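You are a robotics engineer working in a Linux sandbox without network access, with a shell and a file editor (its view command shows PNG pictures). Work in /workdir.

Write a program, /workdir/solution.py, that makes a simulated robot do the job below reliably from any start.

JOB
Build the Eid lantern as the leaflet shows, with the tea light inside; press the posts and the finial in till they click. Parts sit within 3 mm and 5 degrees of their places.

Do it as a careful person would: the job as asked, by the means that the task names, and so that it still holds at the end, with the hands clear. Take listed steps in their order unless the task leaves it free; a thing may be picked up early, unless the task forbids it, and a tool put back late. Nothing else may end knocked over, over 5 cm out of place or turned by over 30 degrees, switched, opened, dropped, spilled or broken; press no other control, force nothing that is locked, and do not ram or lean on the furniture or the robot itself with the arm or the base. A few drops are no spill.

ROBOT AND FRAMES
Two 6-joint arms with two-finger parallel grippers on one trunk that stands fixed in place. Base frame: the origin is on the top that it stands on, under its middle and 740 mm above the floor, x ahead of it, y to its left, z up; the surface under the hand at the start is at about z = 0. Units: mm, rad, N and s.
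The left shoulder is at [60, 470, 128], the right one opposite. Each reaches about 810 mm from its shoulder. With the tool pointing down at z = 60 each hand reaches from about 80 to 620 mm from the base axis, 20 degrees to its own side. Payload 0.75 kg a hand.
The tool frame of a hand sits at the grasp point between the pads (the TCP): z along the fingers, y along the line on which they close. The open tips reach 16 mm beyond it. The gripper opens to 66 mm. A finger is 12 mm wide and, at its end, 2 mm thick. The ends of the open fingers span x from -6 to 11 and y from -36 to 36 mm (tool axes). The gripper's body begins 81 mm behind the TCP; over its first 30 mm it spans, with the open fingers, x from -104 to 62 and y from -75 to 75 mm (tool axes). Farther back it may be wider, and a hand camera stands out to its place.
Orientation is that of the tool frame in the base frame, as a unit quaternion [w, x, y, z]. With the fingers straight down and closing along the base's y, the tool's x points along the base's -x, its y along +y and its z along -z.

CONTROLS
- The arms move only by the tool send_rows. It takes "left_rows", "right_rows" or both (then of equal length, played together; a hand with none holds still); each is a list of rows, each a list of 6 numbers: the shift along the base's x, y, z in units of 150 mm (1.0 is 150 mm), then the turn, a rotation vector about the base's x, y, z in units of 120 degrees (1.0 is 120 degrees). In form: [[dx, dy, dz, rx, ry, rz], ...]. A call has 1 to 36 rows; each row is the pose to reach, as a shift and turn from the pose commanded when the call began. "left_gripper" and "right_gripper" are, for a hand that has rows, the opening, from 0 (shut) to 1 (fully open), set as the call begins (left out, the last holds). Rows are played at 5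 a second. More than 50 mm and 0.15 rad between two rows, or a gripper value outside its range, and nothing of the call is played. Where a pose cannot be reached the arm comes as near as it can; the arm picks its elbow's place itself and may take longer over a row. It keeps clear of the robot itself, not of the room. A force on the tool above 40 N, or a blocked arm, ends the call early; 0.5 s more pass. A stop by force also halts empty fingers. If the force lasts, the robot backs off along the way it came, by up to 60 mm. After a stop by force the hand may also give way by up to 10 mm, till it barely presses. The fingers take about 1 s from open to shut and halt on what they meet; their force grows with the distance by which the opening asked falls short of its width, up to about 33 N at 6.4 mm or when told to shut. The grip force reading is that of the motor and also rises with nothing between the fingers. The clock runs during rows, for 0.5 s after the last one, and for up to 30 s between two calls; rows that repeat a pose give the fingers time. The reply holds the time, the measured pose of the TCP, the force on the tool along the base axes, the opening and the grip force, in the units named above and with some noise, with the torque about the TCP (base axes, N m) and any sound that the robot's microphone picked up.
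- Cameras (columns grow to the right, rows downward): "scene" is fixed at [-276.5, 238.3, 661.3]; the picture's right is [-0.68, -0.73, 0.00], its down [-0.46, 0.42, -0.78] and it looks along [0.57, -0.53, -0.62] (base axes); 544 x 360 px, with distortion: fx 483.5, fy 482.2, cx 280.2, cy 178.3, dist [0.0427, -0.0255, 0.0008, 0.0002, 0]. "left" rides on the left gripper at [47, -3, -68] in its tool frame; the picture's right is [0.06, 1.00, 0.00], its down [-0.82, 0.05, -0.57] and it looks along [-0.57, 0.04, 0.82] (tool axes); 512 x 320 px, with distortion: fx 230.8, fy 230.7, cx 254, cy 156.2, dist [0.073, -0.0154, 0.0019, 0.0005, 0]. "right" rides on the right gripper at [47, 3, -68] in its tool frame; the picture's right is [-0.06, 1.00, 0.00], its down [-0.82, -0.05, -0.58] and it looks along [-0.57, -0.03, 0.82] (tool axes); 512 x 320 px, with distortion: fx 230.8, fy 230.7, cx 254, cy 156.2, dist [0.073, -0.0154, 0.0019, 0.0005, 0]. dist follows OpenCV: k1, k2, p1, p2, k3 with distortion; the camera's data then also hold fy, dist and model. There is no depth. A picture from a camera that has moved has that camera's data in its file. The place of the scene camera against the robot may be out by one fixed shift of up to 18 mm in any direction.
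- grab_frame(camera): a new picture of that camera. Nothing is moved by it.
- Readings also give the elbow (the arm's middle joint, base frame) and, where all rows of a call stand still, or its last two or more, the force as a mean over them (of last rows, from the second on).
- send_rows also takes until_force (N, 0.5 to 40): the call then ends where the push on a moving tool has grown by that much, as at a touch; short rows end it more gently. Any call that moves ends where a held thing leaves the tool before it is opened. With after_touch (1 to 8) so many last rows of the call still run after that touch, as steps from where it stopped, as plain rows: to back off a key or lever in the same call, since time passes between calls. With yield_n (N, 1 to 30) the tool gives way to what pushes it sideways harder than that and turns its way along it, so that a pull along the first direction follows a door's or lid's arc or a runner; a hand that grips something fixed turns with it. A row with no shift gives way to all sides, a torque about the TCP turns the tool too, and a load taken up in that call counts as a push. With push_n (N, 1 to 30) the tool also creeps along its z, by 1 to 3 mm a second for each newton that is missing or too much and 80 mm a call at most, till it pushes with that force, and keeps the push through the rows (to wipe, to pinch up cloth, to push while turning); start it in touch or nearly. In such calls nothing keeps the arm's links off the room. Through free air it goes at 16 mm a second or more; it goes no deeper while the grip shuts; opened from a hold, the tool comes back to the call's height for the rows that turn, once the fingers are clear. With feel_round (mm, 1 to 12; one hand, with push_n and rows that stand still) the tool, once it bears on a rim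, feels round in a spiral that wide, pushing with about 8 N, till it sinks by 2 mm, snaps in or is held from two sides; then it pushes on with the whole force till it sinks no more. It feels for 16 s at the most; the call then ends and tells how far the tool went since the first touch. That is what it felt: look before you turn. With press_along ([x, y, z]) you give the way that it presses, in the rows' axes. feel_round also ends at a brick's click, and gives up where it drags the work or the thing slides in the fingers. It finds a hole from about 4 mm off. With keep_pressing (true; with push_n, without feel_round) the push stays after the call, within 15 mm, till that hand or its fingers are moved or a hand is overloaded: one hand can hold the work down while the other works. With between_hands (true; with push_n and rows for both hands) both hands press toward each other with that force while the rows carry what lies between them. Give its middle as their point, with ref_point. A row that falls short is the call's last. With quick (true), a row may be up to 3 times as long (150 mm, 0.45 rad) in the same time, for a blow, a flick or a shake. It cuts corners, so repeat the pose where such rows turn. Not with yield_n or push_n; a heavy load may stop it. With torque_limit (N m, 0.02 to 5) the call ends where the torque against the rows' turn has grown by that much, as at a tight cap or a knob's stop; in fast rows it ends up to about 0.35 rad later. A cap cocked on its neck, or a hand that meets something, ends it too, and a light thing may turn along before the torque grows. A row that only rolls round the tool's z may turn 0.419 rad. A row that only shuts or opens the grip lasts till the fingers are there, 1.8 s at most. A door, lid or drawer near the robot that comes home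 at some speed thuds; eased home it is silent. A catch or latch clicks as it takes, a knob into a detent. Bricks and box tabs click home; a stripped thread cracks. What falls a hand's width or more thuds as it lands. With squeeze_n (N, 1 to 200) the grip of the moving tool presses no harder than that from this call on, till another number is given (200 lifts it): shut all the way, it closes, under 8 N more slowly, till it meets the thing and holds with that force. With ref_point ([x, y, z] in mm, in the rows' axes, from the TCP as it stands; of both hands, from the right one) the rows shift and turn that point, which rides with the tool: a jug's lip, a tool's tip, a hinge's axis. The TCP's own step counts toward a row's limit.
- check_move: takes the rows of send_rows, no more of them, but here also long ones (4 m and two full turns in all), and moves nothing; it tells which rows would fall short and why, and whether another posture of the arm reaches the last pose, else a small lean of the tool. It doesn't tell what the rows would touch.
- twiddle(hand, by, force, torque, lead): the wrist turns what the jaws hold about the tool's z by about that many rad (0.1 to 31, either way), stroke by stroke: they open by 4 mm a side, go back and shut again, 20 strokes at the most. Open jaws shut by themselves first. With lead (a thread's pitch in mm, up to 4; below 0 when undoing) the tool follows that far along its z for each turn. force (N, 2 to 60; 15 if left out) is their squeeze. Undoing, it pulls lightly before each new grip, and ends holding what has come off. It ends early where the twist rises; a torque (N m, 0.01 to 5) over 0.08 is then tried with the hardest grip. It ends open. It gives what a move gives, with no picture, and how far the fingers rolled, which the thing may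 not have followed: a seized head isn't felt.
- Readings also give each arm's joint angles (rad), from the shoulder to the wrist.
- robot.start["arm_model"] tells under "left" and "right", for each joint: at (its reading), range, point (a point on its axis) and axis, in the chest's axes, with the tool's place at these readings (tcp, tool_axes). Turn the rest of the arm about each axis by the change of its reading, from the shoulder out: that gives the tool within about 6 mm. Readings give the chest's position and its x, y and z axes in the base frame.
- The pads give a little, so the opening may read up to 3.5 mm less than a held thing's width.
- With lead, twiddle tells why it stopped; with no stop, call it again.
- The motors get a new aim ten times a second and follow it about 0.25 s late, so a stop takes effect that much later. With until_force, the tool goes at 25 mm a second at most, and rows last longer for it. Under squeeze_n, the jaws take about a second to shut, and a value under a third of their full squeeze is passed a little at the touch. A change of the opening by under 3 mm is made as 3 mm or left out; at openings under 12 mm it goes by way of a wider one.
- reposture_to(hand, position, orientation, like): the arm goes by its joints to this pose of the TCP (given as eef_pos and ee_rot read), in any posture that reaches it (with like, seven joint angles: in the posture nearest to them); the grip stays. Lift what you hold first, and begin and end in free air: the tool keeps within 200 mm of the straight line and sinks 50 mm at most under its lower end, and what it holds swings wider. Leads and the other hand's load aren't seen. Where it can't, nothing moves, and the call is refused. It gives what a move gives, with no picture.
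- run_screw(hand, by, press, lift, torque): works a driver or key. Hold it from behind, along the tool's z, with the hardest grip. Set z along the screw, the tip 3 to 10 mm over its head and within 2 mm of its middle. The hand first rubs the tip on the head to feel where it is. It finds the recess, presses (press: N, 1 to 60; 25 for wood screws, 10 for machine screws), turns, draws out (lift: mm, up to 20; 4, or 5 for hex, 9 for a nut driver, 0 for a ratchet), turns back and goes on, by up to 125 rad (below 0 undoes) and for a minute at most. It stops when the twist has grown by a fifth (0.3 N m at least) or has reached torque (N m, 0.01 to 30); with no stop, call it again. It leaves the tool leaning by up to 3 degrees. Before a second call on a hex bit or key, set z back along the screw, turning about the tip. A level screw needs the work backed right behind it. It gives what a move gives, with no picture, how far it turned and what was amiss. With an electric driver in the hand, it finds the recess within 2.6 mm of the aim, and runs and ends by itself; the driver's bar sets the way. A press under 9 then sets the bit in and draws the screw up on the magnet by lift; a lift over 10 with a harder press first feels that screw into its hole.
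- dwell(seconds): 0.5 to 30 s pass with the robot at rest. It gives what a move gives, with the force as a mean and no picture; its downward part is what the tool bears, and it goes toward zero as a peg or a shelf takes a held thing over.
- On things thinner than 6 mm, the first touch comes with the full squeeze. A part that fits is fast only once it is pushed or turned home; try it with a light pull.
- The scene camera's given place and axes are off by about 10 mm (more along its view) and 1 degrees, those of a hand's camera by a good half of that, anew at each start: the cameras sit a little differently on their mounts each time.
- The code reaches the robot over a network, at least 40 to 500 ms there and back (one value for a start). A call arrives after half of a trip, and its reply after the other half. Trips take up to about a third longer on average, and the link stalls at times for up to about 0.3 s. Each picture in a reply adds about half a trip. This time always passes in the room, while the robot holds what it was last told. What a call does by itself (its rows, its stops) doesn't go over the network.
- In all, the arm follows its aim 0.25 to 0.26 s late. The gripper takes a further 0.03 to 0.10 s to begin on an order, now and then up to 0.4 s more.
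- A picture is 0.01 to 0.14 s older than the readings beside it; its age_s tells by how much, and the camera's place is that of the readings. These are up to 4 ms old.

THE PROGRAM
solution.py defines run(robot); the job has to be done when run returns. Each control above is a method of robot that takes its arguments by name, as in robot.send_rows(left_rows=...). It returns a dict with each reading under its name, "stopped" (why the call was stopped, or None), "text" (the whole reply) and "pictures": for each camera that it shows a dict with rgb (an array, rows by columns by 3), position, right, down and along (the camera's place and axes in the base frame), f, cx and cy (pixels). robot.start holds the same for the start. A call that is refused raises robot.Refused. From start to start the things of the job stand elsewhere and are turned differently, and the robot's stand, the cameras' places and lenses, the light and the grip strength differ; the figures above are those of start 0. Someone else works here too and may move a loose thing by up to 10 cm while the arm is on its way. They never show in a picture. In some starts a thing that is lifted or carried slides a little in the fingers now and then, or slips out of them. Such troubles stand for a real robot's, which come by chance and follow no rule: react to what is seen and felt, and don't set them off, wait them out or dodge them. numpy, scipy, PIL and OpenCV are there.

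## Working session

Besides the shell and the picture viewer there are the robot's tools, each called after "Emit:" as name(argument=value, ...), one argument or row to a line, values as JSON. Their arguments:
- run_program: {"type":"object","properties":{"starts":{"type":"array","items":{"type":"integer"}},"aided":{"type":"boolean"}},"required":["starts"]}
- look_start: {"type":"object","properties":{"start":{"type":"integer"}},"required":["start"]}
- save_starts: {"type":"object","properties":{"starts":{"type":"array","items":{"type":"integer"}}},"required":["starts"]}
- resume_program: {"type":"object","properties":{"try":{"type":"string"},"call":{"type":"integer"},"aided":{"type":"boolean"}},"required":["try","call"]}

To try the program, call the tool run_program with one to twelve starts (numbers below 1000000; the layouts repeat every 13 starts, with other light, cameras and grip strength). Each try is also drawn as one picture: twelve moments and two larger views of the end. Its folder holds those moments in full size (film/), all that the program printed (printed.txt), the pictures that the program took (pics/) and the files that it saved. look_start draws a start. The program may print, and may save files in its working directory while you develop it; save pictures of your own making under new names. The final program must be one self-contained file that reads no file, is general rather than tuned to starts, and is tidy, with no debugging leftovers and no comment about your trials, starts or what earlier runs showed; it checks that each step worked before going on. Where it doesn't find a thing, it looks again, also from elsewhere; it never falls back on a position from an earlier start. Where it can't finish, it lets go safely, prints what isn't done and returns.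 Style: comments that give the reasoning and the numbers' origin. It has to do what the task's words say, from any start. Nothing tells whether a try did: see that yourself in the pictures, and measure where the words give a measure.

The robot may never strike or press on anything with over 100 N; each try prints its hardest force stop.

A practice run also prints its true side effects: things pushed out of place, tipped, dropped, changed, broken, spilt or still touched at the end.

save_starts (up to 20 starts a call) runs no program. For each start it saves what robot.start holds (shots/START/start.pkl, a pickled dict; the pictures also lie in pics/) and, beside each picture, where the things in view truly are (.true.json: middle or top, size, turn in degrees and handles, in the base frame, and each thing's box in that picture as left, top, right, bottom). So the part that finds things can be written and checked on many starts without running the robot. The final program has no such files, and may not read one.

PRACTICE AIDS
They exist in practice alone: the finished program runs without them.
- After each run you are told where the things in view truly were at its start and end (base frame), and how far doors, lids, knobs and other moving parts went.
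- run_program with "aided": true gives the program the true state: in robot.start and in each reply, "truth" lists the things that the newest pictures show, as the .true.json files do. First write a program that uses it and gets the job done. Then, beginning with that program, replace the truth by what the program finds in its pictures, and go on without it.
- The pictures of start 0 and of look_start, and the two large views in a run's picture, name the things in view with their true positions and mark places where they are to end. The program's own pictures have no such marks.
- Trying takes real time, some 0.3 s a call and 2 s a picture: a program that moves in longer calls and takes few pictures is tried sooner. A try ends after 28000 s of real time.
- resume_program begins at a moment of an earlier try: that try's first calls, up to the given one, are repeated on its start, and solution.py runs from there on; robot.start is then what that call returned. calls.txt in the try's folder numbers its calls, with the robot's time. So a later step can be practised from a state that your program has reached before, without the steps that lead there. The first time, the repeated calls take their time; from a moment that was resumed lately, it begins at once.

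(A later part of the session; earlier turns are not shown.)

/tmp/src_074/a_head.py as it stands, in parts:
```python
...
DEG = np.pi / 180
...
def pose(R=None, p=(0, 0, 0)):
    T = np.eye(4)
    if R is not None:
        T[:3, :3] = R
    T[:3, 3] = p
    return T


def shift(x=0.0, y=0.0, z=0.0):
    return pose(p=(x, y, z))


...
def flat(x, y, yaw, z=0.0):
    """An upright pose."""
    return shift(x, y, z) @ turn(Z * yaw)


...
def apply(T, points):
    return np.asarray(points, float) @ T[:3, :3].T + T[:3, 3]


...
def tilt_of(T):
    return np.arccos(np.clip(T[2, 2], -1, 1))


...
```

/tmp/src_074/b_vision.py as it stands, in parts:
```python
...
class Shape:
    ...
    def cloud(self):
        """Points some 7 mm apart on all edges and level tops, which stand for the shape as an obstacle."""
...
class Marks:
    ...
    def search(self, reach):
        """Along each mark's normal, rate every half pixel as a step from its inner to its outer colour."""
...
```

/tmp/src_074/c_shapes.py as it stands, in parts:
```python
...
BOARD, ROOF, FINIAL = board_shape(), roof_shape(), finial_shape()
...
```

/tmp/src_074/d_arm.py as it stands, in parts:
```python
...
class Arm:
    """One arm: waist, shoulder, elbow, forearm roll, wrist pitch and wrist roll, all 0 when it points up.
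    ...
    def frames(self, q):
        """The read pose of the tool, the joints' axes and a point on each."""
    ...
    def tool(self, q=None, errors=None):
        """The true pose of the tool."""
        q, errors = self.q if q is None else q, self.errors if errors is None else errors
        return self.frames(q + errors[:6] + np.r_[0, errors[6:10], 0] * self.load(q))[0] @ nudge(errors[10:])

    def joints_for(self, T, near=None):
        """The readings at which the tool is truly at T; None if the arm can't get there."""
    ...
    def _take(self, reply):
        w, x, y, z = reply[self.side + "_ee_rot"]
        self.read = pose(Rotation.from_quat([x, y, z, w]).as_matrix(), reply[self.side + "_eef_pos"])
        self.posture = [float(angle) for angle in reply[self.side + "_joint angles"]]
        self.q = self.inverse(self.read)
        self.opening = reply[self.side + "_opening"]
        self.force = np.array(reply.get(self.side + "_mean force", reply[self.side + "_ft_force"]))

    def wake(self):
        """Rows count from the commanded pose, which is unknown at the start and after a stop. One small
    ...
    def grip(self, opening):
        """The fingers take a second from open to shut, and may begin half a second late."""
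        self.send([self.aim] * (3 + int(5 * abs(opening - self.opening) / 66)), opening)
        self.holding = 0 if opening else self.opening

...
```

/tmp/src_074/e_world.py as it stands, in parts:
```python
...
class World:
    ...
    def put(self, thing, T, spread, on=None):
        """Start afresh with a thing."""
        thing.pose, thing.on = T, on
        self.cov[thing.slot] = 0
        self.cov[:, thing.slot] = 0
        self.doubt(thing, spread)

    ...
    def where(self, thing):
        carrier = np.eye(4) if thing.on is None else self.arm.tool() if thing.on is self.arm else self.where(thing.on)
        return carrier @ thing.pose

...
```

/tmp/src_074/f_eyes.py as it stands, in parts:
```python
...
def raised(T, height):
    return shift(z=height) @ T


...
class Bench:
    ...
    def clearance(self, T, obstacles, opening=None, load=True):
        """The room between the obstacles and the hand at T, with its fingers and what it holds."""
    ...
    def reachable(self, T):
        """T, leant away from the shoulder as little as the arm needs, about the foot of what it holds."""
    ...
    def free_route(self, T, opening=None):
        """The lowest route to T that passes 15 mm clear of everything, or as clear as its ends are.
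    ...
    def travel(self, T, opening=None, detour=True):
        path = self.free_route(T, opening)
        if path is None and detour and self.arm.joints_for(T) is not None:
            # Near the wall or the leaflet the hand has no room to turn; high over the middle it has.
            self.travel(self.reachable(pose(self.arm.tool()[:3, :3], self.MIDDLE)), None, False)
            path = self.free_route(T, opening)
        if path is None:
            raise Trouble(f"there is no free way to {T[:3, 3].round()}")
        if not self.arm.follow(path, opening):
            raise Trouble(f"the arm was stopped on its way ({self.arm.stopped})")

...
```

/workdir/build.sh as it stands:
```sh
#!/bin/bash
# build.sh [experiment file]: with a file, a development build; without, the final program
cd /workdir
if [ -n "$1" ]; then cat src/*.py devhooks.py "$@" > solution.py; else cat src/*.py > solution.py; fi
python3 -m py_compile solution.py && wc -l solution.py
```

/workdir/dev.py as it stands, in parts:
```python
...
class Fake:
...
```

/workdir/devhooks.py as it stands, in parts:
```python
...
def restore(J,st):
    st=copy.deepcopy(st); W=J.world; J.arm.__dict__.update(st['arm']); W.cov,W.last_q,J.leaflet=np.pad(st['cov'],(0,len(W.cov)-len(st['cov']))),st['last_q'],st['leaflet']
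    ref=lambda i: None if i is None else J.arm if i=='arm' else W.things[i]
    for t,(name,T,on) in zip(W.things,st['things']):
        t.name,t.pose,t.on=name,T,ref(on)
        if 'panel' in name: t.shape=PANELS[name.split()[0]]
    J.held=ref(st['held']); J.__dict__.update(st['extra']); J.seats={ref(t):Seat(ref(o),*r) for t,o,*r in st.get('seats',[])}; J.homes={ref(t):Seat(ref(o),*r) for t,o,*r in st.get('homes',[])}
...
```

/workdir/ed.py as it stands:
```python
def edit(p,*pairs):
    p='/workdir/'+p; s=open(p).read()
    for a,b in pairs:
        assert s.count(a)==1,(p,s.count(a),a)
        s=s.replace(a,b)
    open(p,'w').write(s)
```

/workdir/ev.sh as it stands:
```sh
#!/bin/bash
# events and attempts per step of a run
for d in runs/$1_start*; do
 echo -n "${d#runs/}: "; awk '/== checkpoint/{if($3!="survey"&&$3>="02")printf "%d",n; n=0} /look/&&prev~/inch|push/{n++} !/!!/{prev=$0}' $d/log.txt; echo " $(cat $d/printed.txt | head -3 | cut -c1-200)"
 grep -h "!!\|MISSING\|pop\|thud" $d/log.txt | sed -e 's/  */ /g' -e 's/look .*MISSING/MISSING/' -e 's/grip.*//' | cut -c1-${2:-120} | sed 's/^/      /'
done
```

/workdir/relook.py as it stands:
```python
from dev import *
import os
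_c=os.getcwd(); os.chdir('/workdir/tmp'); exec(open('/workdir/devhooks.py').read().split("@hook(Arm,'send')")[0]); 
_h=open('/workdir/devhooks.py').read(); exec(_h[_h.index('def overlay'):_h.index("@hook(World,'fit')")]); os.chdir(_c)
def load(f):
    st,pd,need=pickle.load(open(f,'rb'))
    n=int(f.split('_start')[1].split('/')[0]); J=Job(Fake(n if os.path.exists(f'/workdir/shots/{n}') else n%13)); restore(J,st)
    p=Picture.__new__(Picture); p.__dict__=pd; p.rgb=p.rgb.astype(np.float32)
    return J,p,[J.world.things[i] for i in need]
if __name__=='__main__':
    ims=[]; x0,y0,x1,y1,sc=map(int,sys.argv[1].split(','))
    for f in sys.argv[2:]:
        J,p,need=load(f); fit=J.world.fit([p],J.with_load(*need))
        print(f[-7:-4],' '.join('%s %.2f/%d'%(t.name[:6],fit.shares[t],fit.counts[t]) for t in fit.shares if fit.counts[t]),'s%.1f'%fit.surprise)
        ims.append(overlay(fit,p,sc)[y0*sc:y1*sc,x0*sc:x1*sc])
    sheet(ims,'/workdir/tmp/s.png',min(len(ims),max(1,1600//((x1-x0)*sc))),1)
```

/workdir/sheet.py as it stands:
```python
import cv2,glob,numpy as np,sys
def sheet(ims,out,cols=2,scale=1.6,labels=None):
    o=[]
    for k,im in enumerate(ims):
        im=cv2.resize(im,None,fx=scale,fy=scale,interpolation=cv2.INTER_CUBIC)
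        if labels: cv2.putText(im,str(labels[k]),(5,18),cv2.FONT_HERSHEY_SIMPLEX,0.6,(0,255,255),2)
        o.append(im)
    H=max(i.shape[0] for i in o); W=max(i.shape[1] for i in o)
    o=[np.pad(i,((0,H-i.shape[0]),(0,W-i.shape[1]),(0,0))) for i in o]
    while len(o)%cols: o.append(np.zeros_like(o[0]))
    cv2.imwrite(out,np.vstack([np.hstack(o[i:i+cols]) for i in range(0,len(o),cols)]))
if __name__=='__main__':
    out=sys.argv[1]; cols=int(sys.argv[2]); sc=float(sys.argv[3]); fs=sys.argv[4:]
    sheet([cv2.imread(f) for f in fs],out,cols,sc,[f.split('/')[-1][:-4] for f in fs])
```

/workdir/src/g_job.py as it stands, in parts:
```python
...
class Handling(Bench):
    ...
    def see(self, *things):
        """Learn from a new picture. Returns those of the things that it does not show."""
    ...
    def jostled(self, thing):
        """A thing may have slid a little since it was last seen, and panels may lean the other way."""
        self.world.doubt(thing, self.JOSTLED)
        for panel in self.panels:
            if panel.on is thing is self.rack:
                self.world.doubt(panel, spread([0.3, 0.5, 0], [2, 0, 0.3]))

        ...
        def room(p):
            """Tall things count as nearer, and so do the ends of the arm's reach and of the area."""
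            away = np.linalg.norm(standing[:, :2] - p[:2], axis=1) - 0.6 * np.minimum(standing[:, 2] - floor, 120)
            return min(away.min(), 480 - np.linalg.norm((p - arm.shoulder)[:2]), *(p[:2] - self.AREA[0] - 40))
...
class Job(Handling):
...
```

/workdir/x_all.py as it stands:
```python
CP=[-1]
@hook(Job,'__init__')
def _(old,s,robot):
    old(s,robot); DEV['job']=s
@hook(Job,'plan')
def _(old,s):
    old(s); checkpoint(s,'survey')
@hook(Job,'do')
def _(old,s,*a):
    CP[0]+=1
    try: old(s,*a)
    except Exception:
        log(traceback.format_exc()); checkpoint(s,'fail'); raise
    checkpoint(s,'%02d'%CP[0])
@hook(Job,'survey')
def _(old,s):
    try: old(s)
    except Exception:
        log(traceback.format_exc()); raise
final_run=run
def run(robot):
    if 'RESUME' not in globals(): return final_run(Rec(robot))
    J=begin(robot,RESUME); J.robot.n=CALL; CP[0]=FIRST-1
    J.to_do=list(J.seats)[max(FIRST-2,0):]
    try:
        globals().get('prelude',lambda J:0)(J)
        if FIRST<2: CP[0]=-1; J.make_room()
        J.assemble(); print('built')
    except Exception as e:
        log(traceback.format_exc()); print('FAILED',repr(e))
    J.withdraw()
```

View /tmp/a.png

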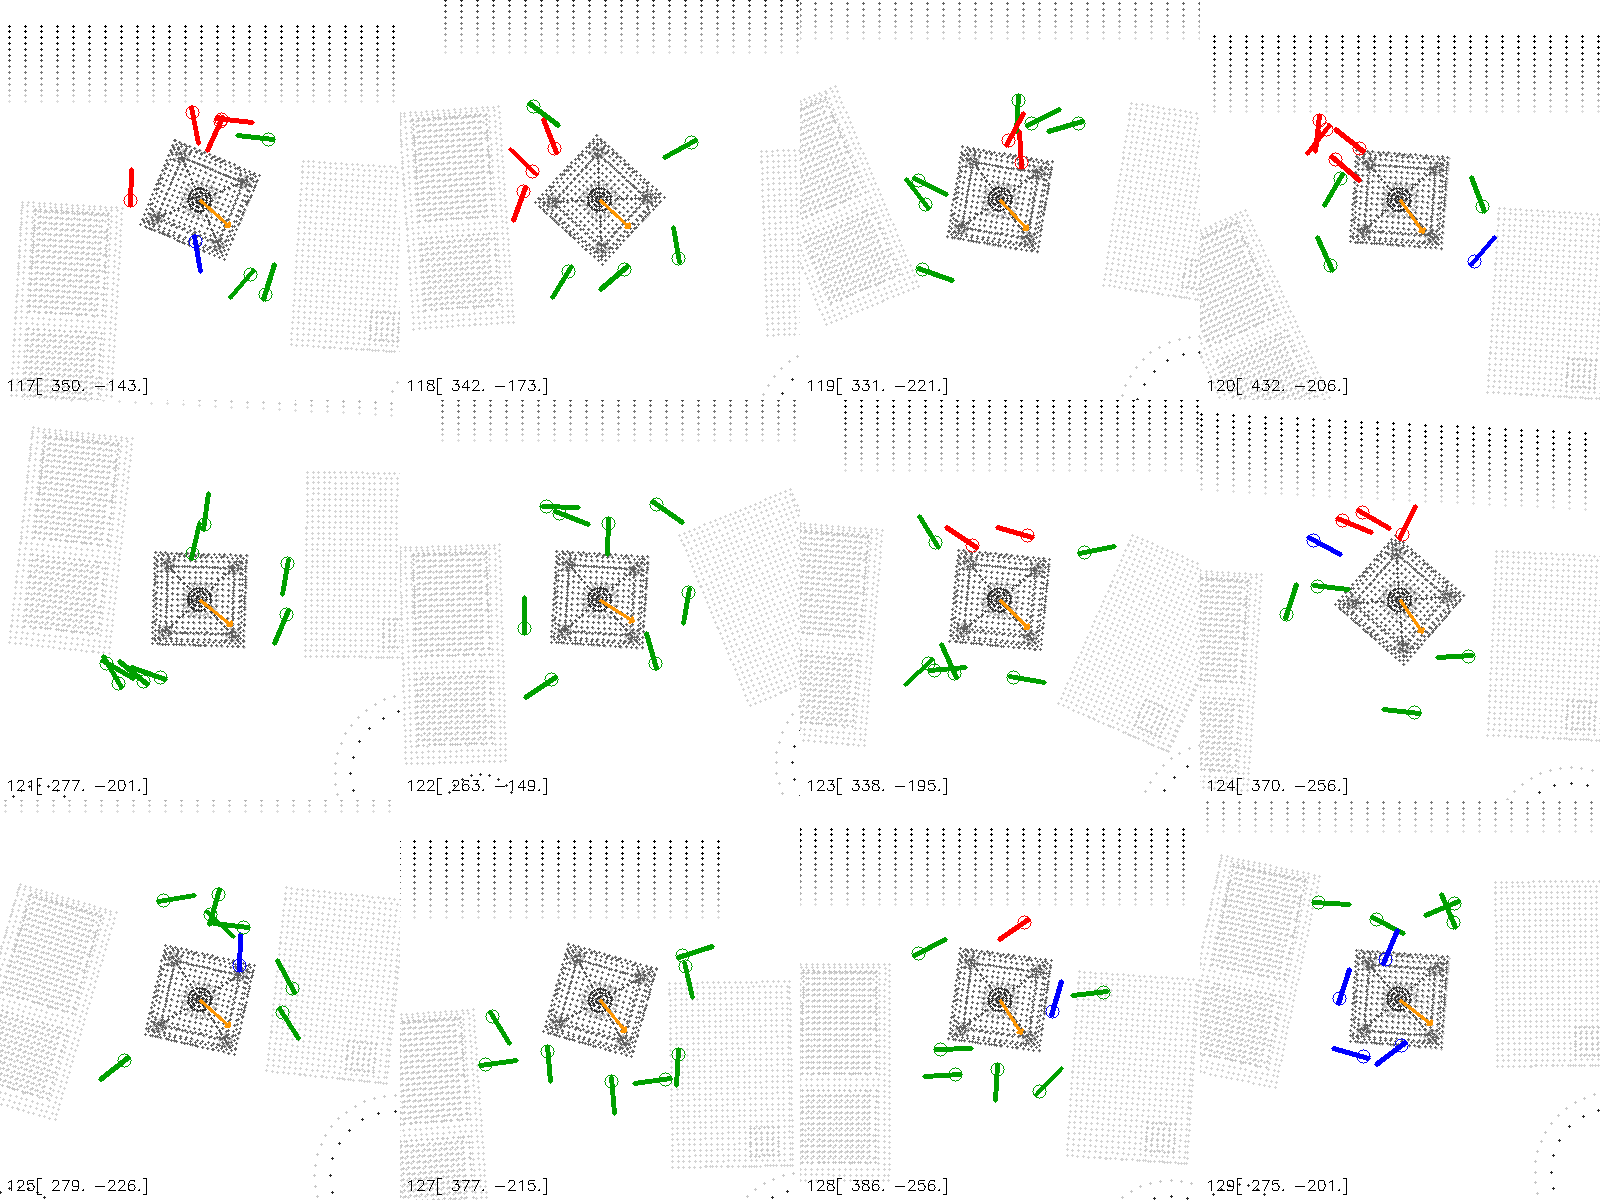

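```bash
cd /workdir && python3 - <<'EOF'
from ed import edit
edit('src/f_eyes.py',
("""            # Near the wall or the leaflet the hand has no room to turn; high over the middle it has.
            self.travel(self.reachable(pose(self.arm.tool()[:3, :3], self.MIDDLE)), None, False)
""",
"""            # Near the wall or the leaflet the hand has no room to turn; high over the middle it has.
            # Fingers that are to narrow do so on the way there, and then need less room.
            narrower = opening if opening is not None and opening < self.arm.opening else None
            self.travel(self.reachable(pose(self.arm.tool()[:3, :3], self.MIDDLE)), narrower, False)
"""))
EOF
grep -n "travel(" src/*.py; ./build.sh x_all.py
```

```text
src/f_eyes.py:145:                    self.travel(T, 66)
src/f_eyes.py:254:                    self.travel(T, None if self.held else 66)
src/f_eyes.py:359:    def travel(self, T, opening=None, detour=True):
src/f_eyes.py:365:            self.travel(self.reachable(pose(self.arm.tool()[:3, :3], self.MIDDLE)), narrower, False)
src/g_job.py:208:            self.travel(above(60), grip.opening)
src/g_job.py:263:        self.travel(raised(T @ inv(part.pose), 25))
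src/g_job.py:328:                self.travel(next((U for U in views if self.arm.joints_for(U) is not None), self.reachable(views[0])))
src/g_job.py:332:                self.travel(T)
src/g_job.py:339:            self.travel(self.over(seat, seat.rim + 25, a) @ inv(self.held.pose))
src/g_job.py:429:            self.travel(raised(start, 35), 0)
src/g_job.py:453:                    self.travel(views[k])
2348 solution.py
```

Emit:
run_program(
  starts=[5004],
  aided=false,
)

```text
start 5004: the program ran to its end; ended at 610 s after 409 calls; force stops 0; side effects: none; picture: runs/076_start5004/film.png
truly, at the start (base frame, mm): lantern base middle [285.0, -191.0, 11.0], turned 174.0 degrees; green lantern panel middle [417.0, -26.0, 57.0], turned -101.0 degrees; purple lantern panel middle [384.0, -19.0, 57.0], turned -101.0 degrees; purple lantern panel middle [317.0, -6.0, 57.0], turned -101.0 degrees; green lantern panel middle [350.0, -12.0, 57.0], turned -101.0 degrees; battery tea light middle [93.0, -231.0, 18.0], turned -60.0 degrees; lantern roof middle [327.0, -416.0, 39.0], turned -116.0 degrees; lantern post middle [219.0, 42.0, 65.0], turned -101.0 degrees; lantern post middle [208.0, -13.0, 65.0], turned -101.0 degrees; lantern post middle [273.0, 32.0, 65.0], turned -101.0 degrees; lantern post middle [262.0, -23.0, 65.0], turned -101.0 degrees; crescent finial middle [392.0, -230.0, 9.0], turned 143.0 degrees; green t-shirt middle [254.0, 258.0, 23.0], its own corners (two of the hem, then the upper outer ends) [[165.0, 238.0, 2.0], [235.0, 179.0, 15.0], [309.0, 170.0, 11.0], [219.0, 359.0, 1.0]], the middle of its top edge [361.0, 225.0, 14.0], 24% lying open; lantern parts board middle [311.0, -390.0, 10.0], turned -88.0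 degrees; lantern leaflet middle [569.0, -170.0, 133.0], turned -90.0 degrees
truly, at the end (base frame, mm): lantern base middle [278.0, -198.0, 11.0], turned 174.0 degrees; purple lantern panel middle [282.0, -156.0, 67.0], turned 174.0 degrees; green lantern panel middle [236.0, -194.0, 67.0], turned -95.0 degrees; lantern roof middle [277.0, -199.0, 142.0], turned -6.0 degrees; lantern post middle [232.0, -236.0, 62.0], turned -96.0 degrees; lantern post middle [240.0, -152.0, 62.0], turned -97.0 degrees; lantern post middle [324.0, -161.0, 62.0], turned -96.0 degrees; crescent finial middle [277.0, -199.0, 186.0], turned -96.0 degrees; green t-shirt middle [254.0, 258.0, 23.0], its own corners (two of the hem, then the upper outer ends) [[165.0, 238.0, 2.0], [235.0, 179.0, 15.0], [309.0, 170.0, 11.0], [219.0, 359.0, 1.0]], the middle of its top edge [361.0, 225.0, 14.0], 24% lying open; lantern parts rack middle [306.0, -4.0, 11.0], turned -101.0 degrees; lantern parts board middle [311.0, -390.0, 10.0], turned -88.0 degrees
The lantern is built.
```

```bash
cd /workdir && ./ev.sh 076 160; grep "checkpoint 11" runs/076_start5004/log.txt; cat x_pdrop2.py | head -30; grep -n "RESUME" x_*.py | head -5
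```

```text
076_start5004: 11111111111 The lantern is built.
      182 !! SLIDE tea light [-1.89 -0.18 2.22 0.19 0.06 -0.28]
== checkpoint 11 call 360 t 528.1
OFFS=[(6,3,15),(-4,7,10),(0,0,20),(0,-7,20)]
@hook(Handling,'pick')
def _(old,s,part,*a,**k):
    old(s,part,*a,**k)
    if part in s.posts and OFFS[s.posts.index(part)]:
        i=s.posts.index(part); off,OFFS[i]=OFFS[i],None
        s.arm.straight(shift(*off)@s.arm.tool()); s.arm.grip(36); log('   !! DROP',off); raise Lost('the part has left the fingers')
@hook(Handling,'recover')
def _(old,s,part,*a):
    try: old(s,part,*a)
    finally: log('   !! recovered',None if part.pose is None else (apply(s.world.where(part),(0,0,44)),yaw_of(s.world.where(part))/DEG,part.pose[:3,3]),'true',[(t['centre'],t['yaw'],t['tilt']) for t in s.robot.truth if 'post' in t['name']])
def prelude(J): J.to_do=list(J.posts)
x_all.py:22:    if 'RESUME' not in globals(): return final_run(Rec(robot))
x_all.py:23:    J=begin(robot,RESUME); J.robot.n=CALL; CP[0]=FIRST-1
x_res.py:2:    J=begin(robot,RESUME); J.robot.n=CALL
```

```bash
cd /workdir && cat > x_fallen.py <<'EOF'
RESUME,CALL,FIRST='/workdir/runs/076_start5004/cp_11.pkl',377,12
def prelude(J):
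    arm=J.arm; arm._take(J.robot.start); arm.aim=arm.q.copy(); arm.way=np.zeros(6); arm.adrift=True; arm.wake()
    J.jostled(J.base); J.see(J.base)
    J.world.put(J.finial,flat(230,-170,0)@FINIAL.rest,J.DROPPED); J.search(J.finial)
    arm.grip(66)
EOF
./build.sh x_all.py x_fallen.py
```

```text
2354 solution.py
```

Emit:
resume_program(
  try="075_start5004",
  call=377,
  aided=false,
)

```text
start 5004: the program ran to its end; ended at 778 s after 98 calls; force stops 0; side effects: none; picture: runs/077_start5004/film.png
truly, at the start (base frame, mm): lantern base middle [285.0, -191.0, 11.0], turned 174.0 degrees; green lantern panel middle [417.0, -26.0, 57.0], turned -101.0 degrees; purple lantern panel middle [384.0, -19.0, 57.0], turned -101.0 degrees; purple lantern panel middle [317.0, -6.0, 57.0], turned -101.0 degrees; green lantern panel middle [350.0, -12.0, 57.0], turned -101.0 degrees; battery tea light middle [93.0, -231.0, 18.0], turned -60.0 degrees; lantern roof middle [327.0, -416.0, 39.0], turned -116.0 degrees; lantern post middle [219.0, 42.0, 65.0], turned -101.0 degrees; lantern post middle [208.0, -13.0, 65.0], turned -101.0 degrees; lantern post middle [273.0, 32.0, 65.0], turned -101.0 degrees; lantern post middle [262.0, -23.0, 65.0], turned -101.0 degrees; crescent finial middle [392.0, -230.0, 9.0], turned 143.0 degrees; green t-shirt middle [254.0, 258.0, 23.0], its own corners (two of the hem, then the upper outer ends) [[165.0, 238.0, 2.0], [235.0, 179.0, 15.0], [309.0, 170.0, 11.0], [219.0, 359.0, 1.0]], the middle of its top edge [361.0, 225.0, 14.0], 24% lying open; lantern parts board middle [311.0, -390.0, 10.0], turned -88.0 degrees; lantern leaflet middle [569.0, -170.0, 133.0], turned -90.0 degrees
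truly, at the end (base frame, mm): lantern base middle [279.0, -198.0, 11.0], turned 174.0 degrees; green lantern panel middle [320.0, -202.0, 67.0], turned -96.0 degrees; purple lantern panel middle [275.0, -239.0, 67.0], turned 174.0 degrees; purple lantern panel middle [284.0, -156.0, 67.0], turned 174.0 degrees; green lantern panel middle [237.0, -194.0, 67.0], turned -96.0 degrees; lantern roof middle [38.0, -107.0, 31.0], turned -148.0 degrees; lantern post middle [233.0, -235.0, 62.0], turned -96.0 degrees; lantern post middle [242.0, -152.0, 62.0], turned -97.0 degrees; lantern post middle [317.0, -244.0, 62.0], turned -96.0 degrees; lantern post middle [325.0, -160.0, 62.0], turned -96.0 degrees; crescent finial middle [173.0, -503.0, 22.0], turned -82.0 degrees; lantern parts board middle [311.0, -390.0, 10.0], turned -88.0 degrees; green t-shirt middle [254.0, 258.0, 23.0], its own corners (two of the hem, then the upper outer ends) [[165.0, 238.0, 2.0], [235.0, 179.0, 15.0], [309.0, 170.0, 11.0], [219.0, 359.0, 1.0]], the middle of its top edge [361.0, 225.0, 14.0], 24% lying open; lantern leaflet middle [569.0, -170.0, 133.0], turned -90.0 degrees
FAILED Gone('the base is nowhere to be seen')
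```

```bash
cd /workdir && cut -c1-190 runs/077_start5004/log.txt | head -120
```

```text
379   look base 1.00/6 post 1.00/10 post 0.62/8 roof 0.88/362 s2.1   -> tool [ 151.3 -222.5  281.9]
379   !! SEARCH finial
   found finial [ 212.42 -160.85    7.47  -86.05  -25.64  -52.68]
381  564.7 grip     tool [ 151.5 -222.3  282.5] F [-1.2 -1.5 -1.8] o66.1  
   grip for finial 1 [ 212.42 -160.85    7.47]
   !! Trouble the hand finds no way to take the finial
   grip for finial 1 [ 212.42 -160.85    7.47]
   !! Trouble the hand finds no way to take the finial
   !! SHOVE finial [ 212.42 -160.85    7.47]
382  564.7 ask pose [ 202. -148.   13.] yes
383  564.7 ask pose [ 179. -187.   13.] yes
384  564.7 ask pose [ 224. -109.   13.] yes
385  564.7 ask route [ 228. -111.   48.] yes
386  583.4 travel   tool [ 226.6 -111.    49.2] F [-0.8  0.6  1.3] o0.0  
387   look finial 0.08/96 s1.6 MISSING ['finial']  -> tool [ 226.5 -110.8   49.1]
387   look finial 0.10/88 s2.0 MISSING ['finial']  -> tool [ 226.5 -110.8   49.1]
388  585.2 straight tool [ 229.2 -111.1   21. ] F [-0.7  0.6  1.9] o0.0  
389  586.3 inch     tool [ 229.7 -111.2   20.6] F [0.9 1.2 5.8] o0.0  
390  587.4 inch     tool [ 230.8 -110.7   20. ] F [1.3 0.7 9.2] o0.0  
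391  588.6 relax    tool [ 231.  -110.6   20.3] F [0.9 0.1 2.5] o0.0  
392  589.7 straight tool [ 229.8 -112.8   20.5] F [ 0.1 -0.1 -2.2] o0.0  
393  592.8 straight tool [ 183.7 -191.3   21.6] F [ 0.9  1.6 -1.9] o0.0  
394  594.6 rise     tool [ 182.7 -192.    64.9] F [-0.4 -0.8 -1. ] o0.0  
394   !! SEARCH finial
396  599.9 rise     tool [ 180.  -191.7  239. ] F [ 0.2  0.4 -1.3] o0.0  
397  603.6 travel   tool [ 151.5 -219.6  280.7] F [-0.2  0.2 -1.8] o66.1  
   found finial [ 177.04 -194.79    6.47   19.52  120.04  115.9 ]
   shoved to [ 177.04 -194.79    6.47]
399  603.6 ask pose [ 175. -174.   12.] yes
   grip for finial 0 [ 177.04 -194.79    6.47]
400  603.6 ask pose [ 175. -174.   12.] yes
401  603.6 ask route [ 149. -169.   72.] yes
402  610.5 travel   tool [ 149.5 -168.4   71.6] F [0.  0.6 1.6] o27.0  
403   look finial 0.81/101 s2.6   -> tool [ 149.8 -167.9   72.1]
404  612.8 straight tool [ 169.9 -175.5   30.3] F [-0.5  0.1  0.9] o27.0  
405   look finial 0.74/119 s2.0   -> tool [ 170.  -175.4   30.6]
406  614.1 straight tool [ 176.2 -178.    18.3] F [-1.  -0.4  1.4] o27.0  
407  615.2 inch     tool [ 176.3 -178.2   17.8] F [-7.5 -3.2 16.1] o26.6  
408  616.5 relax    tool [ 176.2 -178.    18. ] F [-0.4 -0.1  3.1] o26.8  
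409  618.5 grip     tool [ 176.  -177.1   17.8] F [-0.   1.5  1.3] o15.8  
410  620.4 straight held [-103.76   -3.05   25.95] [ 92.36   2.77 -24.78] F [ 0.5 -0.6 -2.9] o15.8  
412  620.4 ask route [ 139. -202.   49.] yes
413  620.4 ask route [ 139. -202.   49.] yes
414  627.7 travel   held [-123.38   -8.75   34.65] [91.21 13.47 12.8 ] F [ 1.2  2.4 -1.1] o15.8  
415   look finial 0.78/93 s1.6  grip [-0.02  0.14  0.18 -2.8  -1.66 -2.13] -> held [-123.76   -8.73   34.44] [89.68 12.51 16.77]
416  629.8 straight held [-121.98   -9.58   17.58] [91.15 13.47 12.9 ] F [0.5 0.1 0.4] o15.8  
417  630.8 inch     held [-123.37   -9.65   14.39] [91.27 13.43 13.  ] F [ 0.2 -0.7  1.1] o15.8  
418  631.9 inch     held [-124.31   -9.92   11.14] [91.26 13.37 12.92] F [0.9 0.3 0.9] o15.8  
419  633.0 inch     held [-124.4    -9.85    8.7 ] [91.21 13.57 13.12] F [0.1 0.9 0.7] o15.8  
420  634.0 inch     held [-123.53  -10.37    6.35] [91.18 13.58 13.14] F [-0.1  0.5  0.3] o15.8  
421  635.3 relax    held [-123.37  -10.79    6.37] [91.19 13.49 13.23] F [0.  0.7 0. ] o15.8  
422  636.7 grip     held [-123.03  -10.7     6.42] [91.29 13.59 13.32] F [ 0.2 -0.2 -0.3] o26.8  
423  638.6 rise     tool [ 138.  -203.6   66.3] F [-0.1 -0.4 -1. ] o26.8  
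424  638.6 ask route [ 143. -202.   77.] yes
425  645.0 travel   tool [ 144.1 -201.5   76.8] F [-0.2  2.2 -0.3] o26.8  
426   look finial 0.80/60 s3.0   -> tool [ 140.3 -202.    77. ]
427  647.2 straight tool [ 143.  -203.1   35.2] F [-0.7 -0.2  0.4] o26.8  
428   look finial 0.76/122 s2.6   -> tool [ 143.  -202.6   35.2]
429  648.6 straight tool [ 144.3 -203.5   22.1] F [0.  0.6 0.6] o26.8  
430  649.7 inch     tool [ 144.5 -203.7   18.4] F [0.3 1.  0.6] o26.8  
431  650.7 inch     tool [ 144.1 -203.4   16.2] F [-0.8  0.   2.8] o27.0  
432  651.8 inch     tool [ 144.1 -203.3   16.2] F [-0.8 -1.9  6.7] o27.2  
433  652.9 inch     tool [ 144.  -203.2   16.1] F [-0.5 -3.9 11.3] o27.4  
434  654.1 relax    tool [ 144.1 -203.4   16.2] F [ 0.7 -0.1  0.5] o26.8  
435  656.0 grip     tool [ 144.  -203.7   16.2] F [ 0.4 -0.7  0.2] o16.4  
436  657.9 straight held [-123.03  -11.09   29.  ] [90.34  9.27 17.67] F [ 0.4 -0.1 -2.4] o16.4  
438  669.7 travel   held [ -0.48   1.4  202.61] [ 0.21 -0.86  0.47] F [-2.6 -0.8 -0.8] o16.4  
439   look finial 0.79/110 s1.8 MISSING ['roof'] grip [ 0.88 -0.2  -0.85  1.75  1.53  0.12] -> held [ -0.71   1.1  203.9 ] [-1.35 -1.65  1.89]
439   look finial 0.79/110 s0.4 MISSING ['roof'] grip [ 0.05  0.01 -0.07  0.17  0.06 -0.1 ] -> held [ -0.68   1.11 203.98] [-1.42 -1.66  2.09]
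439   !! SEARCH base
440  673.5 rise     held [ -0.04   2.51 227.91] [0.18 0.35 1.92] F [-0.4 -0.2 -1.7] o16.4  
441  675.8 travel   tool [ 271.  -219.6  280.8] F [ 2.  -0.8 -0.8] o16.4  
443  680.0 travel   tool [ 151.1 -221.1  280.2] F [2.3 0.6 1. ] o16.4  
445  685.9 travel   tool [ 406.2 -202.3  249.3] F [-3.8 -2.5 -2.3] o16.4  
447  691.1 travel   tool [341.1 -91.6 249.9] F [-2.9 -4.6 -2.5] o16.4  
449  696.6 travel   tool [215.1 -92.8 249.6] F [1.6 4.1 0.9] o16.4  
451  702.1 travel   tool [ 150.7 -203.8  249.5] F [1.3 2.2 0.5] o16.4  
453  707.5 travel   tool [ 214.5 -312.8  251.9] F [1.1 2.1 0. ] o16.4  
455  713.7 travel   tool [ 341.2 -314.3  249.2] F [-2.5 -1.8 -1. ] o16.4  
457  719.5 travel   tool [288.5 -99.6 259.9] F [-1.6 -3.8 -3.2] o16.4  
459  728.7 travel   tool [ 328.9 -299.5  281.1] F [2.2 1.3 0.7] o16.4  
461  738.3 travel   tool [ 221.  -330.2  290.9] F [0.6 0.  0.3] o16.4  
463  745.5 travel   tool [ 379.9 -219.5  271.3] F [-3.3 -2.  -3. ] o16.4  
465  752.7 travel   tool [199.7 -59.1 253.5] F [0.3 1.3 1.1] o16.4  
467  758.5 travel   tool [ 399.9 -119.4  241.5] F [-3.6 -3.4 -2.4] o16.4  
469  764.1 travel   tool [ 300.4 -401.2  279.8] F [1.6 1.8 1.2] o16.4  
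471  769.4 travel   tool [ 297.  -540.8  270.6] F [ 2.  -0.5  1.2] o16.4  
Traceback (most recent call last):
  File "solution.py", line 2328, in _
    try: old(s,*a)
         ~~~^^^^^^
  File "solution.py", line 2148, in do
    if step(part):
       ~~~~^^^^^^
  File "solution.py", line 2128, in set_finial
    a = self.enter(roughly, 20, 3, 3)
  File "solution.py", line 1882, in enter
    self.search(seat.on.root())
    ~~~~~~~~~~~^^^^^^^^^^^^^^^^
  File "solution.py", line 2225, in <lambda>
    setattr(cls,name,lambda s,*a,**k:f(old,s,*a,**k))
                                     ~^^^^^^^^^^^^^^
  File "solution.py", line 2291, in _
    log('%3d   !! SEARCH'%s.robot.n,thing.name); r=old(s,thing,*a,**k); log('   found',thing.name,six(s.world.where(thing))*[1,1,1,57.3,57.3,57.3]); return r
                                                   ~~~^^^^^^^^^^^^^^^^
  File "solution.py", line 1398, in search
    raise Gone(f"the {thing.name} is nowhere to be seen")
<run_path>.Gone: the base is nowhere to be seen

== checkpoint fail call 472 t 769.4
Traceback (most recent call last):
  File "solution.py", line 2345, in run
    J.assemble(); print('built')
    ~~~~~~~~~~^^
  File "solution.py", line 2169, in assemble
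    self.do(step, part, grip)
    ~~~~~~~^^^^^^^^^^^^^^^^^^
  File "solution.py", line 2225, in <lambda>
    setattr(cls,name,lambda s,*a,**k:f(old,s,*a,**k))
                                     ~^^^^^^^^^^^^^^
```

View /workdir/runs/077_start5004/film.png

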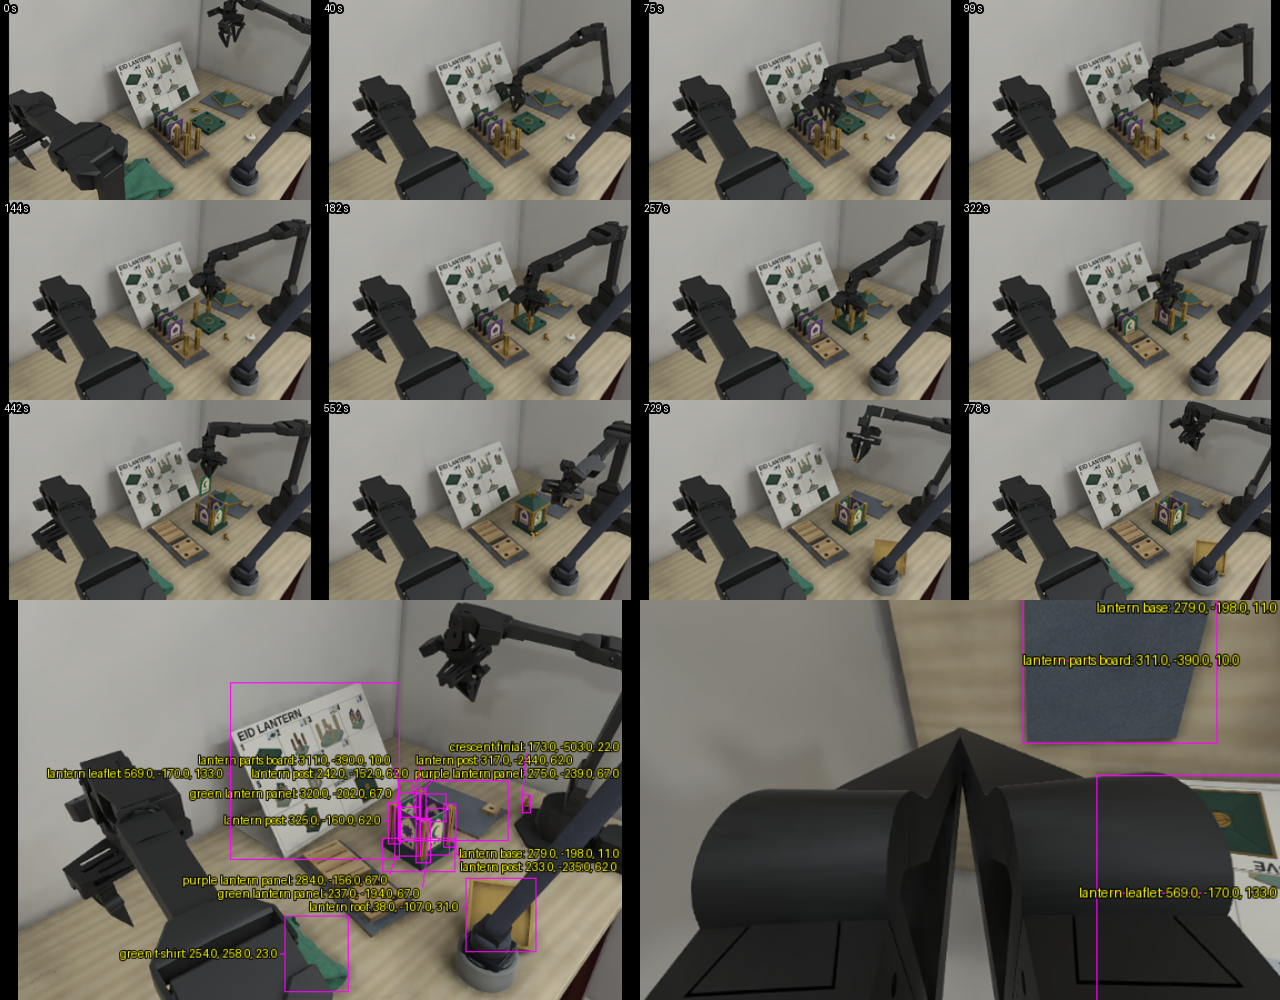

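```bash
cd /workdir && ls runs/077_start5004/pics | grep -c right.png; ls runs/077_start5004/ | tr '\n' ' '; python3 - <<'EOF'
import glob,cv2
from sheet import sheet
P=sorted(glob.glob('/workdir/runs/077_start5004/pics/*_right.png'))
print(P[:3],P[-3:],len(P))
C=[l.split() for l in open('/workdir/runs/077_start5004/calls.txt') if 'grab_frame' in l]
C=[c for c in C if int(c[0])>377]; P=P[-len(C):]
sheet([cv2.imread(p) for p in P[:12]],'/tmp/a.png',3,1,[c[0] for c in C[:12]])
EOF
```

```text
30
calls.txt cp_fail.pkl film film.png fit_379.jpg fit_387.jpg fit_403.jpg fit_405.jpg fit_415.jpg fit_426.jpg fit_428.jpg fit_439.jpg log.txt look_379.pkl look_387.pkl look_403.pkl look_405.pkl look_415.pkl look_426.pkl look_428.pkl look_439.pkl pics printed.txt solution.py ['/workdir/runs/077_start5004/pics/422_right.png', '/workdir/runs/077_start5004/pics/424_right.png', '/workdir/runs/077_start5004/pics/425_right.png'] ['/workdir/runs/077_start5004/pics/518_right.png', '/workdir/runs/077_start5004/pics/520_right.png', '/workdir/runs/077_start5004/pics/523_right.png'] 30
```

View /tmp/a.png

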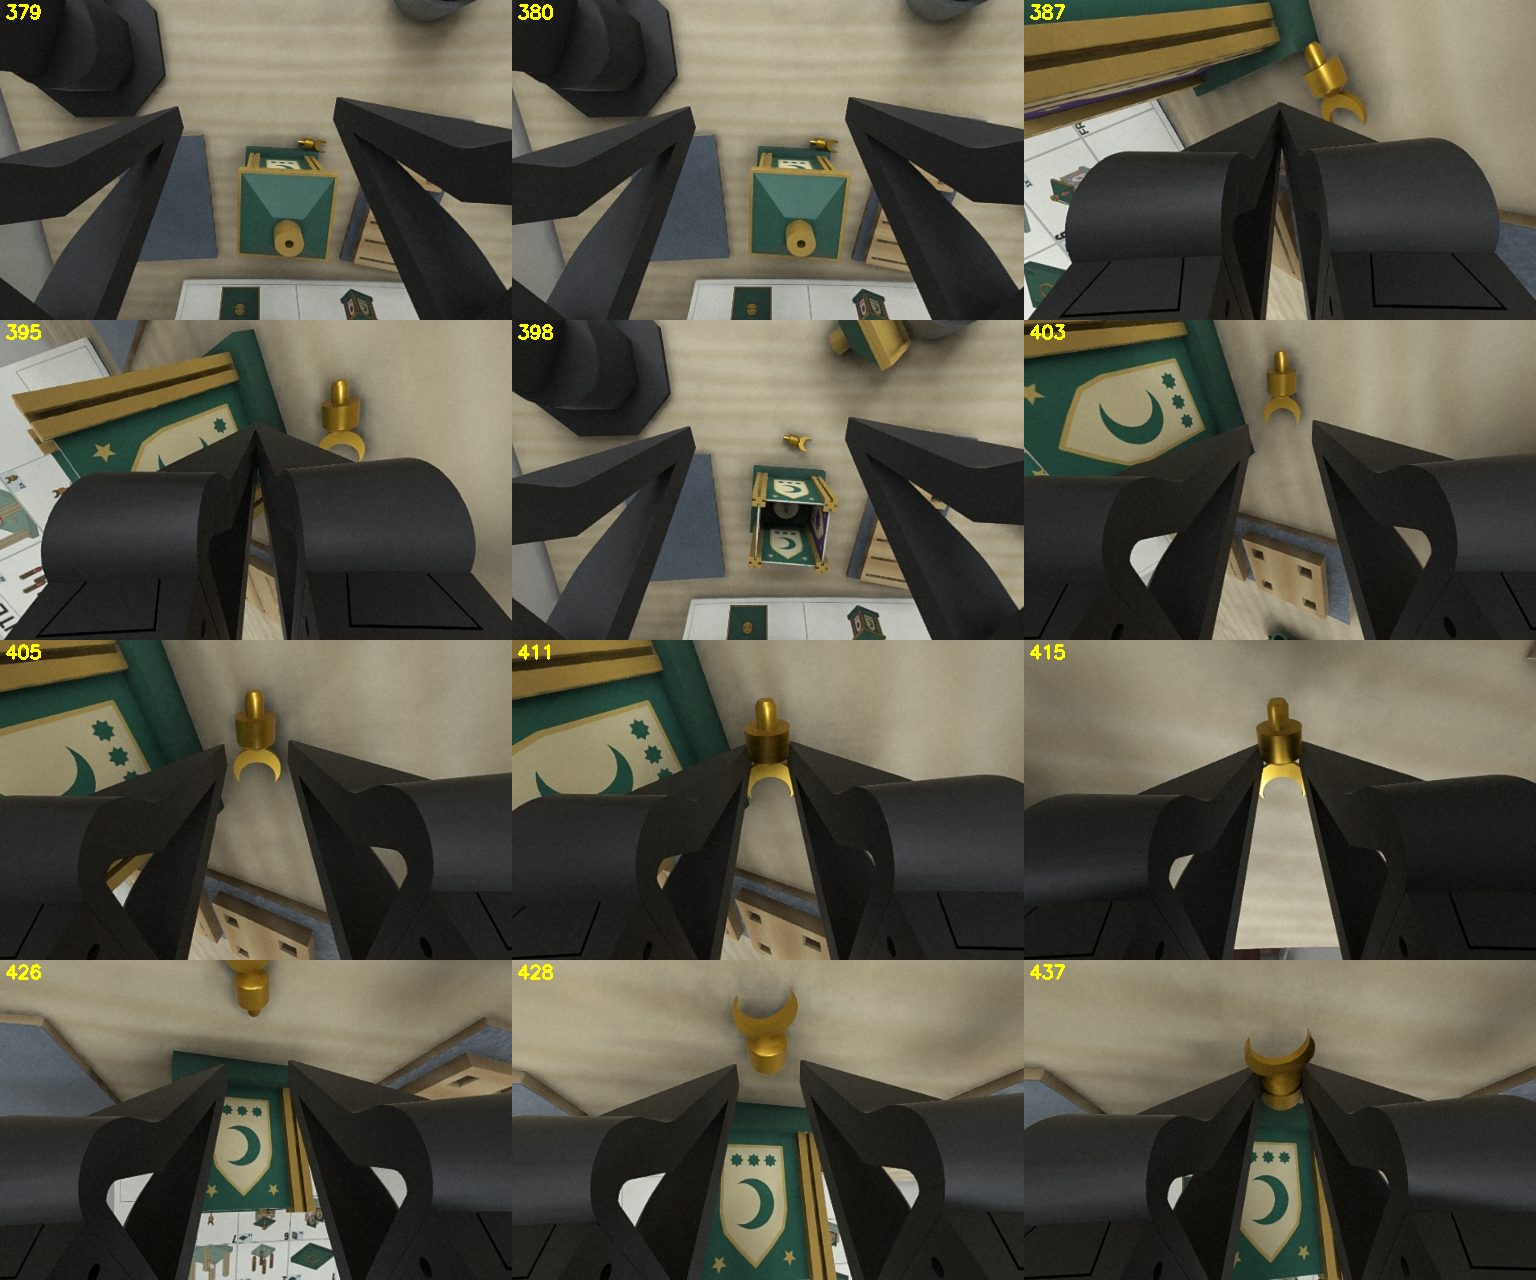

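```bash
cd /workdir && cat > t_near4.py <<'EOF'
from relook import *
Arm.balks=lambda s,*a: False
def L(n):
    st,pd,need=pickle.load(open(f'/workdir/runs/077_start5004/look_{n}.pkl','rb')); J=Job(Fake(5004%13)); restore(J,st); return J
A,B=L(379),L(387)
J=B; arm=J.arm; roof=apply(J.world.where(J.roof),ROOF.cloud())
def links(q):
    T,ax,P=arm.frames(q); e,w=P[2],P[3]
    seg=np.linspace(e,w,30); return np.linalg.norm(seg[:,None]-roof,axis=2).min(), w.round(), e.round()
T=arm.tool(); print(T, arm.q, 'tilt',180-tilt_of(T)/DEG)
q387=arm.q.copy()
for name,U in (('35',T),('0',raised(T,-28)),('mid',shift(-23,-40,-28)@T),('end',shift(-46,-80,-28)@T),('up',shift(-46,-80,17)@T)):
    q=arm.joints_for(U,q387); print(name,'hand %.0f'%J.clearance(U,roof,0),links(q),q, 'cam',apply(U,(47,0,-68)).round())
arm.q=A.arm.q; arm.opening=66
path=J.free_route(T,0)
for q in path: U=arm.tool(q); print(U[:3,3].round(),'hand %.0f %.0f'%(J.clearance(U,roof,66),J.clearance(U,roof,0)),links(q),q)
EOF
python3 t_near4.py
```

```text
[[  -0.5    -0.64    0.58  226.51]
 [  -0.87    0.37   -0.34 -110.78]
 [   0.     -0.67   -0.74   49.14]
 [   0.      0.      0.      1.  ]] [ 1.46  0.44  1.75 -0.62  1.32  0.73] tilt 41.93812357473374
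35 hand 25 (np.float64(169.13770003970708), array([109., -47., 199.]), array([  81., -289.,  374.])) [ 1.46  0.44  1.75 -0.62  1.32  0.73] cam [ 164. -129.  100.]
0 hand 17 (np.float64(156.7462111813258), array([109., -47., 172.]), array([  82., -276.,  363.])) [ 1.46  0.5   1.77 -0.63  1.26  0.77] cam [ 164. -129.   72.]
mid hand 17 (np.float64(159.50682614006124), array([ 86., -87., 172.]), array([  72., -300.,  382.])) [ 1.5   0.39  1.96 -0.62  1.22  0.86] cam [ 141. -169.   72.]
end hand 17 (np.float64(172.50325005542913), array([  63., -127.,  172.]), array([  61., -325.,  398.])) [ 1.56  0.3   2.12 -0.61  1.19  0.94] cam [ 118. -209.   72.]
up hand 35 (np.float64(190.48557739788072), array([  63., -128.,  217.]), array([  61., -355.,  412.])) [ 1.56  0.19  2.09 -0.58  1.3   0.85] cam [ 118. -209.  117.]
[ 154. -221.  277.] hand 99 99 (np.float64(297.45342083133704), array([ 219., -217.,  466.]), array([  60., -470.,  434.])) [ 1.01 -0.19  1.66  0.34  1.84  1.09]
[ 160. -216.  265.] hand 99 99 (np.float64(287.58291559311994), array([ 218., -205.,  456.]), array([  65., -462.,  434.])) [ 1.03 -0.16  1.66  0.29  1.82  1.07]
[ 169. -209.  248.] hand 99 99 (np.float64(273.9553013367549), array([ 215., -187.,  442.]), array([  71., -450.,  433.])) [ 1.07 -0.12  1.66  0.22  1.79  1.03]
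[ 178. -202.  232.] hand 88 88 (np.float64(261.0558503975584), array([ 211., -170.,  426.]), array([  76., -438.,  432.])) [ 1.1  -0.08  1.67  0.14  1.75  1.  ]
[ 186. -195.  216.] hand 73 73 (np.float64(249.2068817361024), array([ 206., -153.,  411.]), array([  81., -425.,  430.])) [ 1.14 -0.03  1.67  0.07  1.72  0.96]
[ 193. -188.  201.] hand 59 59 (np.float64(238.72809398905366), array([ 199., -137.,  394.]), array([  84., -412.,  428.])) [ 1.17  0.01  1.67 -0.01  1.69  0.93]
[ 200. -181.  186.] hand 45 45 (np.float64(229.81116700758292), array([ 191., -122.,  377.]), array([  87., -399.,  425.])) [ 1.21  0.05  1.68 -0.08  1.66  0.89]
[ 207. -173.  172.] hand 33 33 (np.float64(222.58728405986673), array([ 182., -108.,  360.]), array([  88., -386.,  421.])) [ 1.24  0.1   1.68 -0.16  1.62  0.85]
[ 212. -164.  159.] hand 22 22 (np.float64(217.0585935894063), array([172., -95., 342.]), array([  89., -373.,  417.])) [ 1.28  0.14  1.68 -0.23  1.59  0.82]
[ 217. -155.  146.] hand 17 11 (np.float64(213.36134538563897), array([161., -83., 324.]), array([  89., -360.,  412.])) [ 1.32  0.18  1.69 -0.31  1.56  0.78]
[ 221. -145.  134.] hand 6 1 (np.float64(211.46660466963777), array([149., -72., 306.]), array([  87., -348.,  407.])) [ 1.35  0.23  1.69 -0.38  1.52  0.75]
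[ 224. -135.  122.] hand 0 -1 (np.float64(204.95052813530734), array([136., -62., 287.]), array([  85., -335.,  401.])) [ 1.39  0.27  1.69 -0.46  1.49  0.71]
[ 226. -123.  110.] hand -0 4 (np.float64(200.18739834179019), array([123., -54., 268.]), array([  82., -323.,  395.])) [ 1.42  0.31  1.7  -0.53  1.46  0.68]
[ 227. -115.  103.] hand 2 11 (np.float64(198.24653418868067), array([113., -49., 255.]), array([  80., -314.,  391.])) [ 1.45  0.34  1.7  -0.58  1.44  0.65]
[ 227. -111.   99.] hand 7 14 (np.float64(197.71408879332083), array([109., -47., 249.]), array([  78., -310.,  388.])) [ 1.46  0.36  1.7  -0.6   1.43  0.64]
[ 227. -111.   74.] hand 5 16 (np.float64(182.48152365305447), array([109., -47., 224.]), array([  80., -300.,  382.])) [ 1.46  0.4   1.73 -0.61  1.37  0.68]
[ 227. -111.   49.] hand 1 25 (np.float64(169.13765994130702), array([109., -47., 199.]), array([  81., -289.,  374.])) [ 1.46  0.44  1.75 -0.62  1.32  0.73]
```

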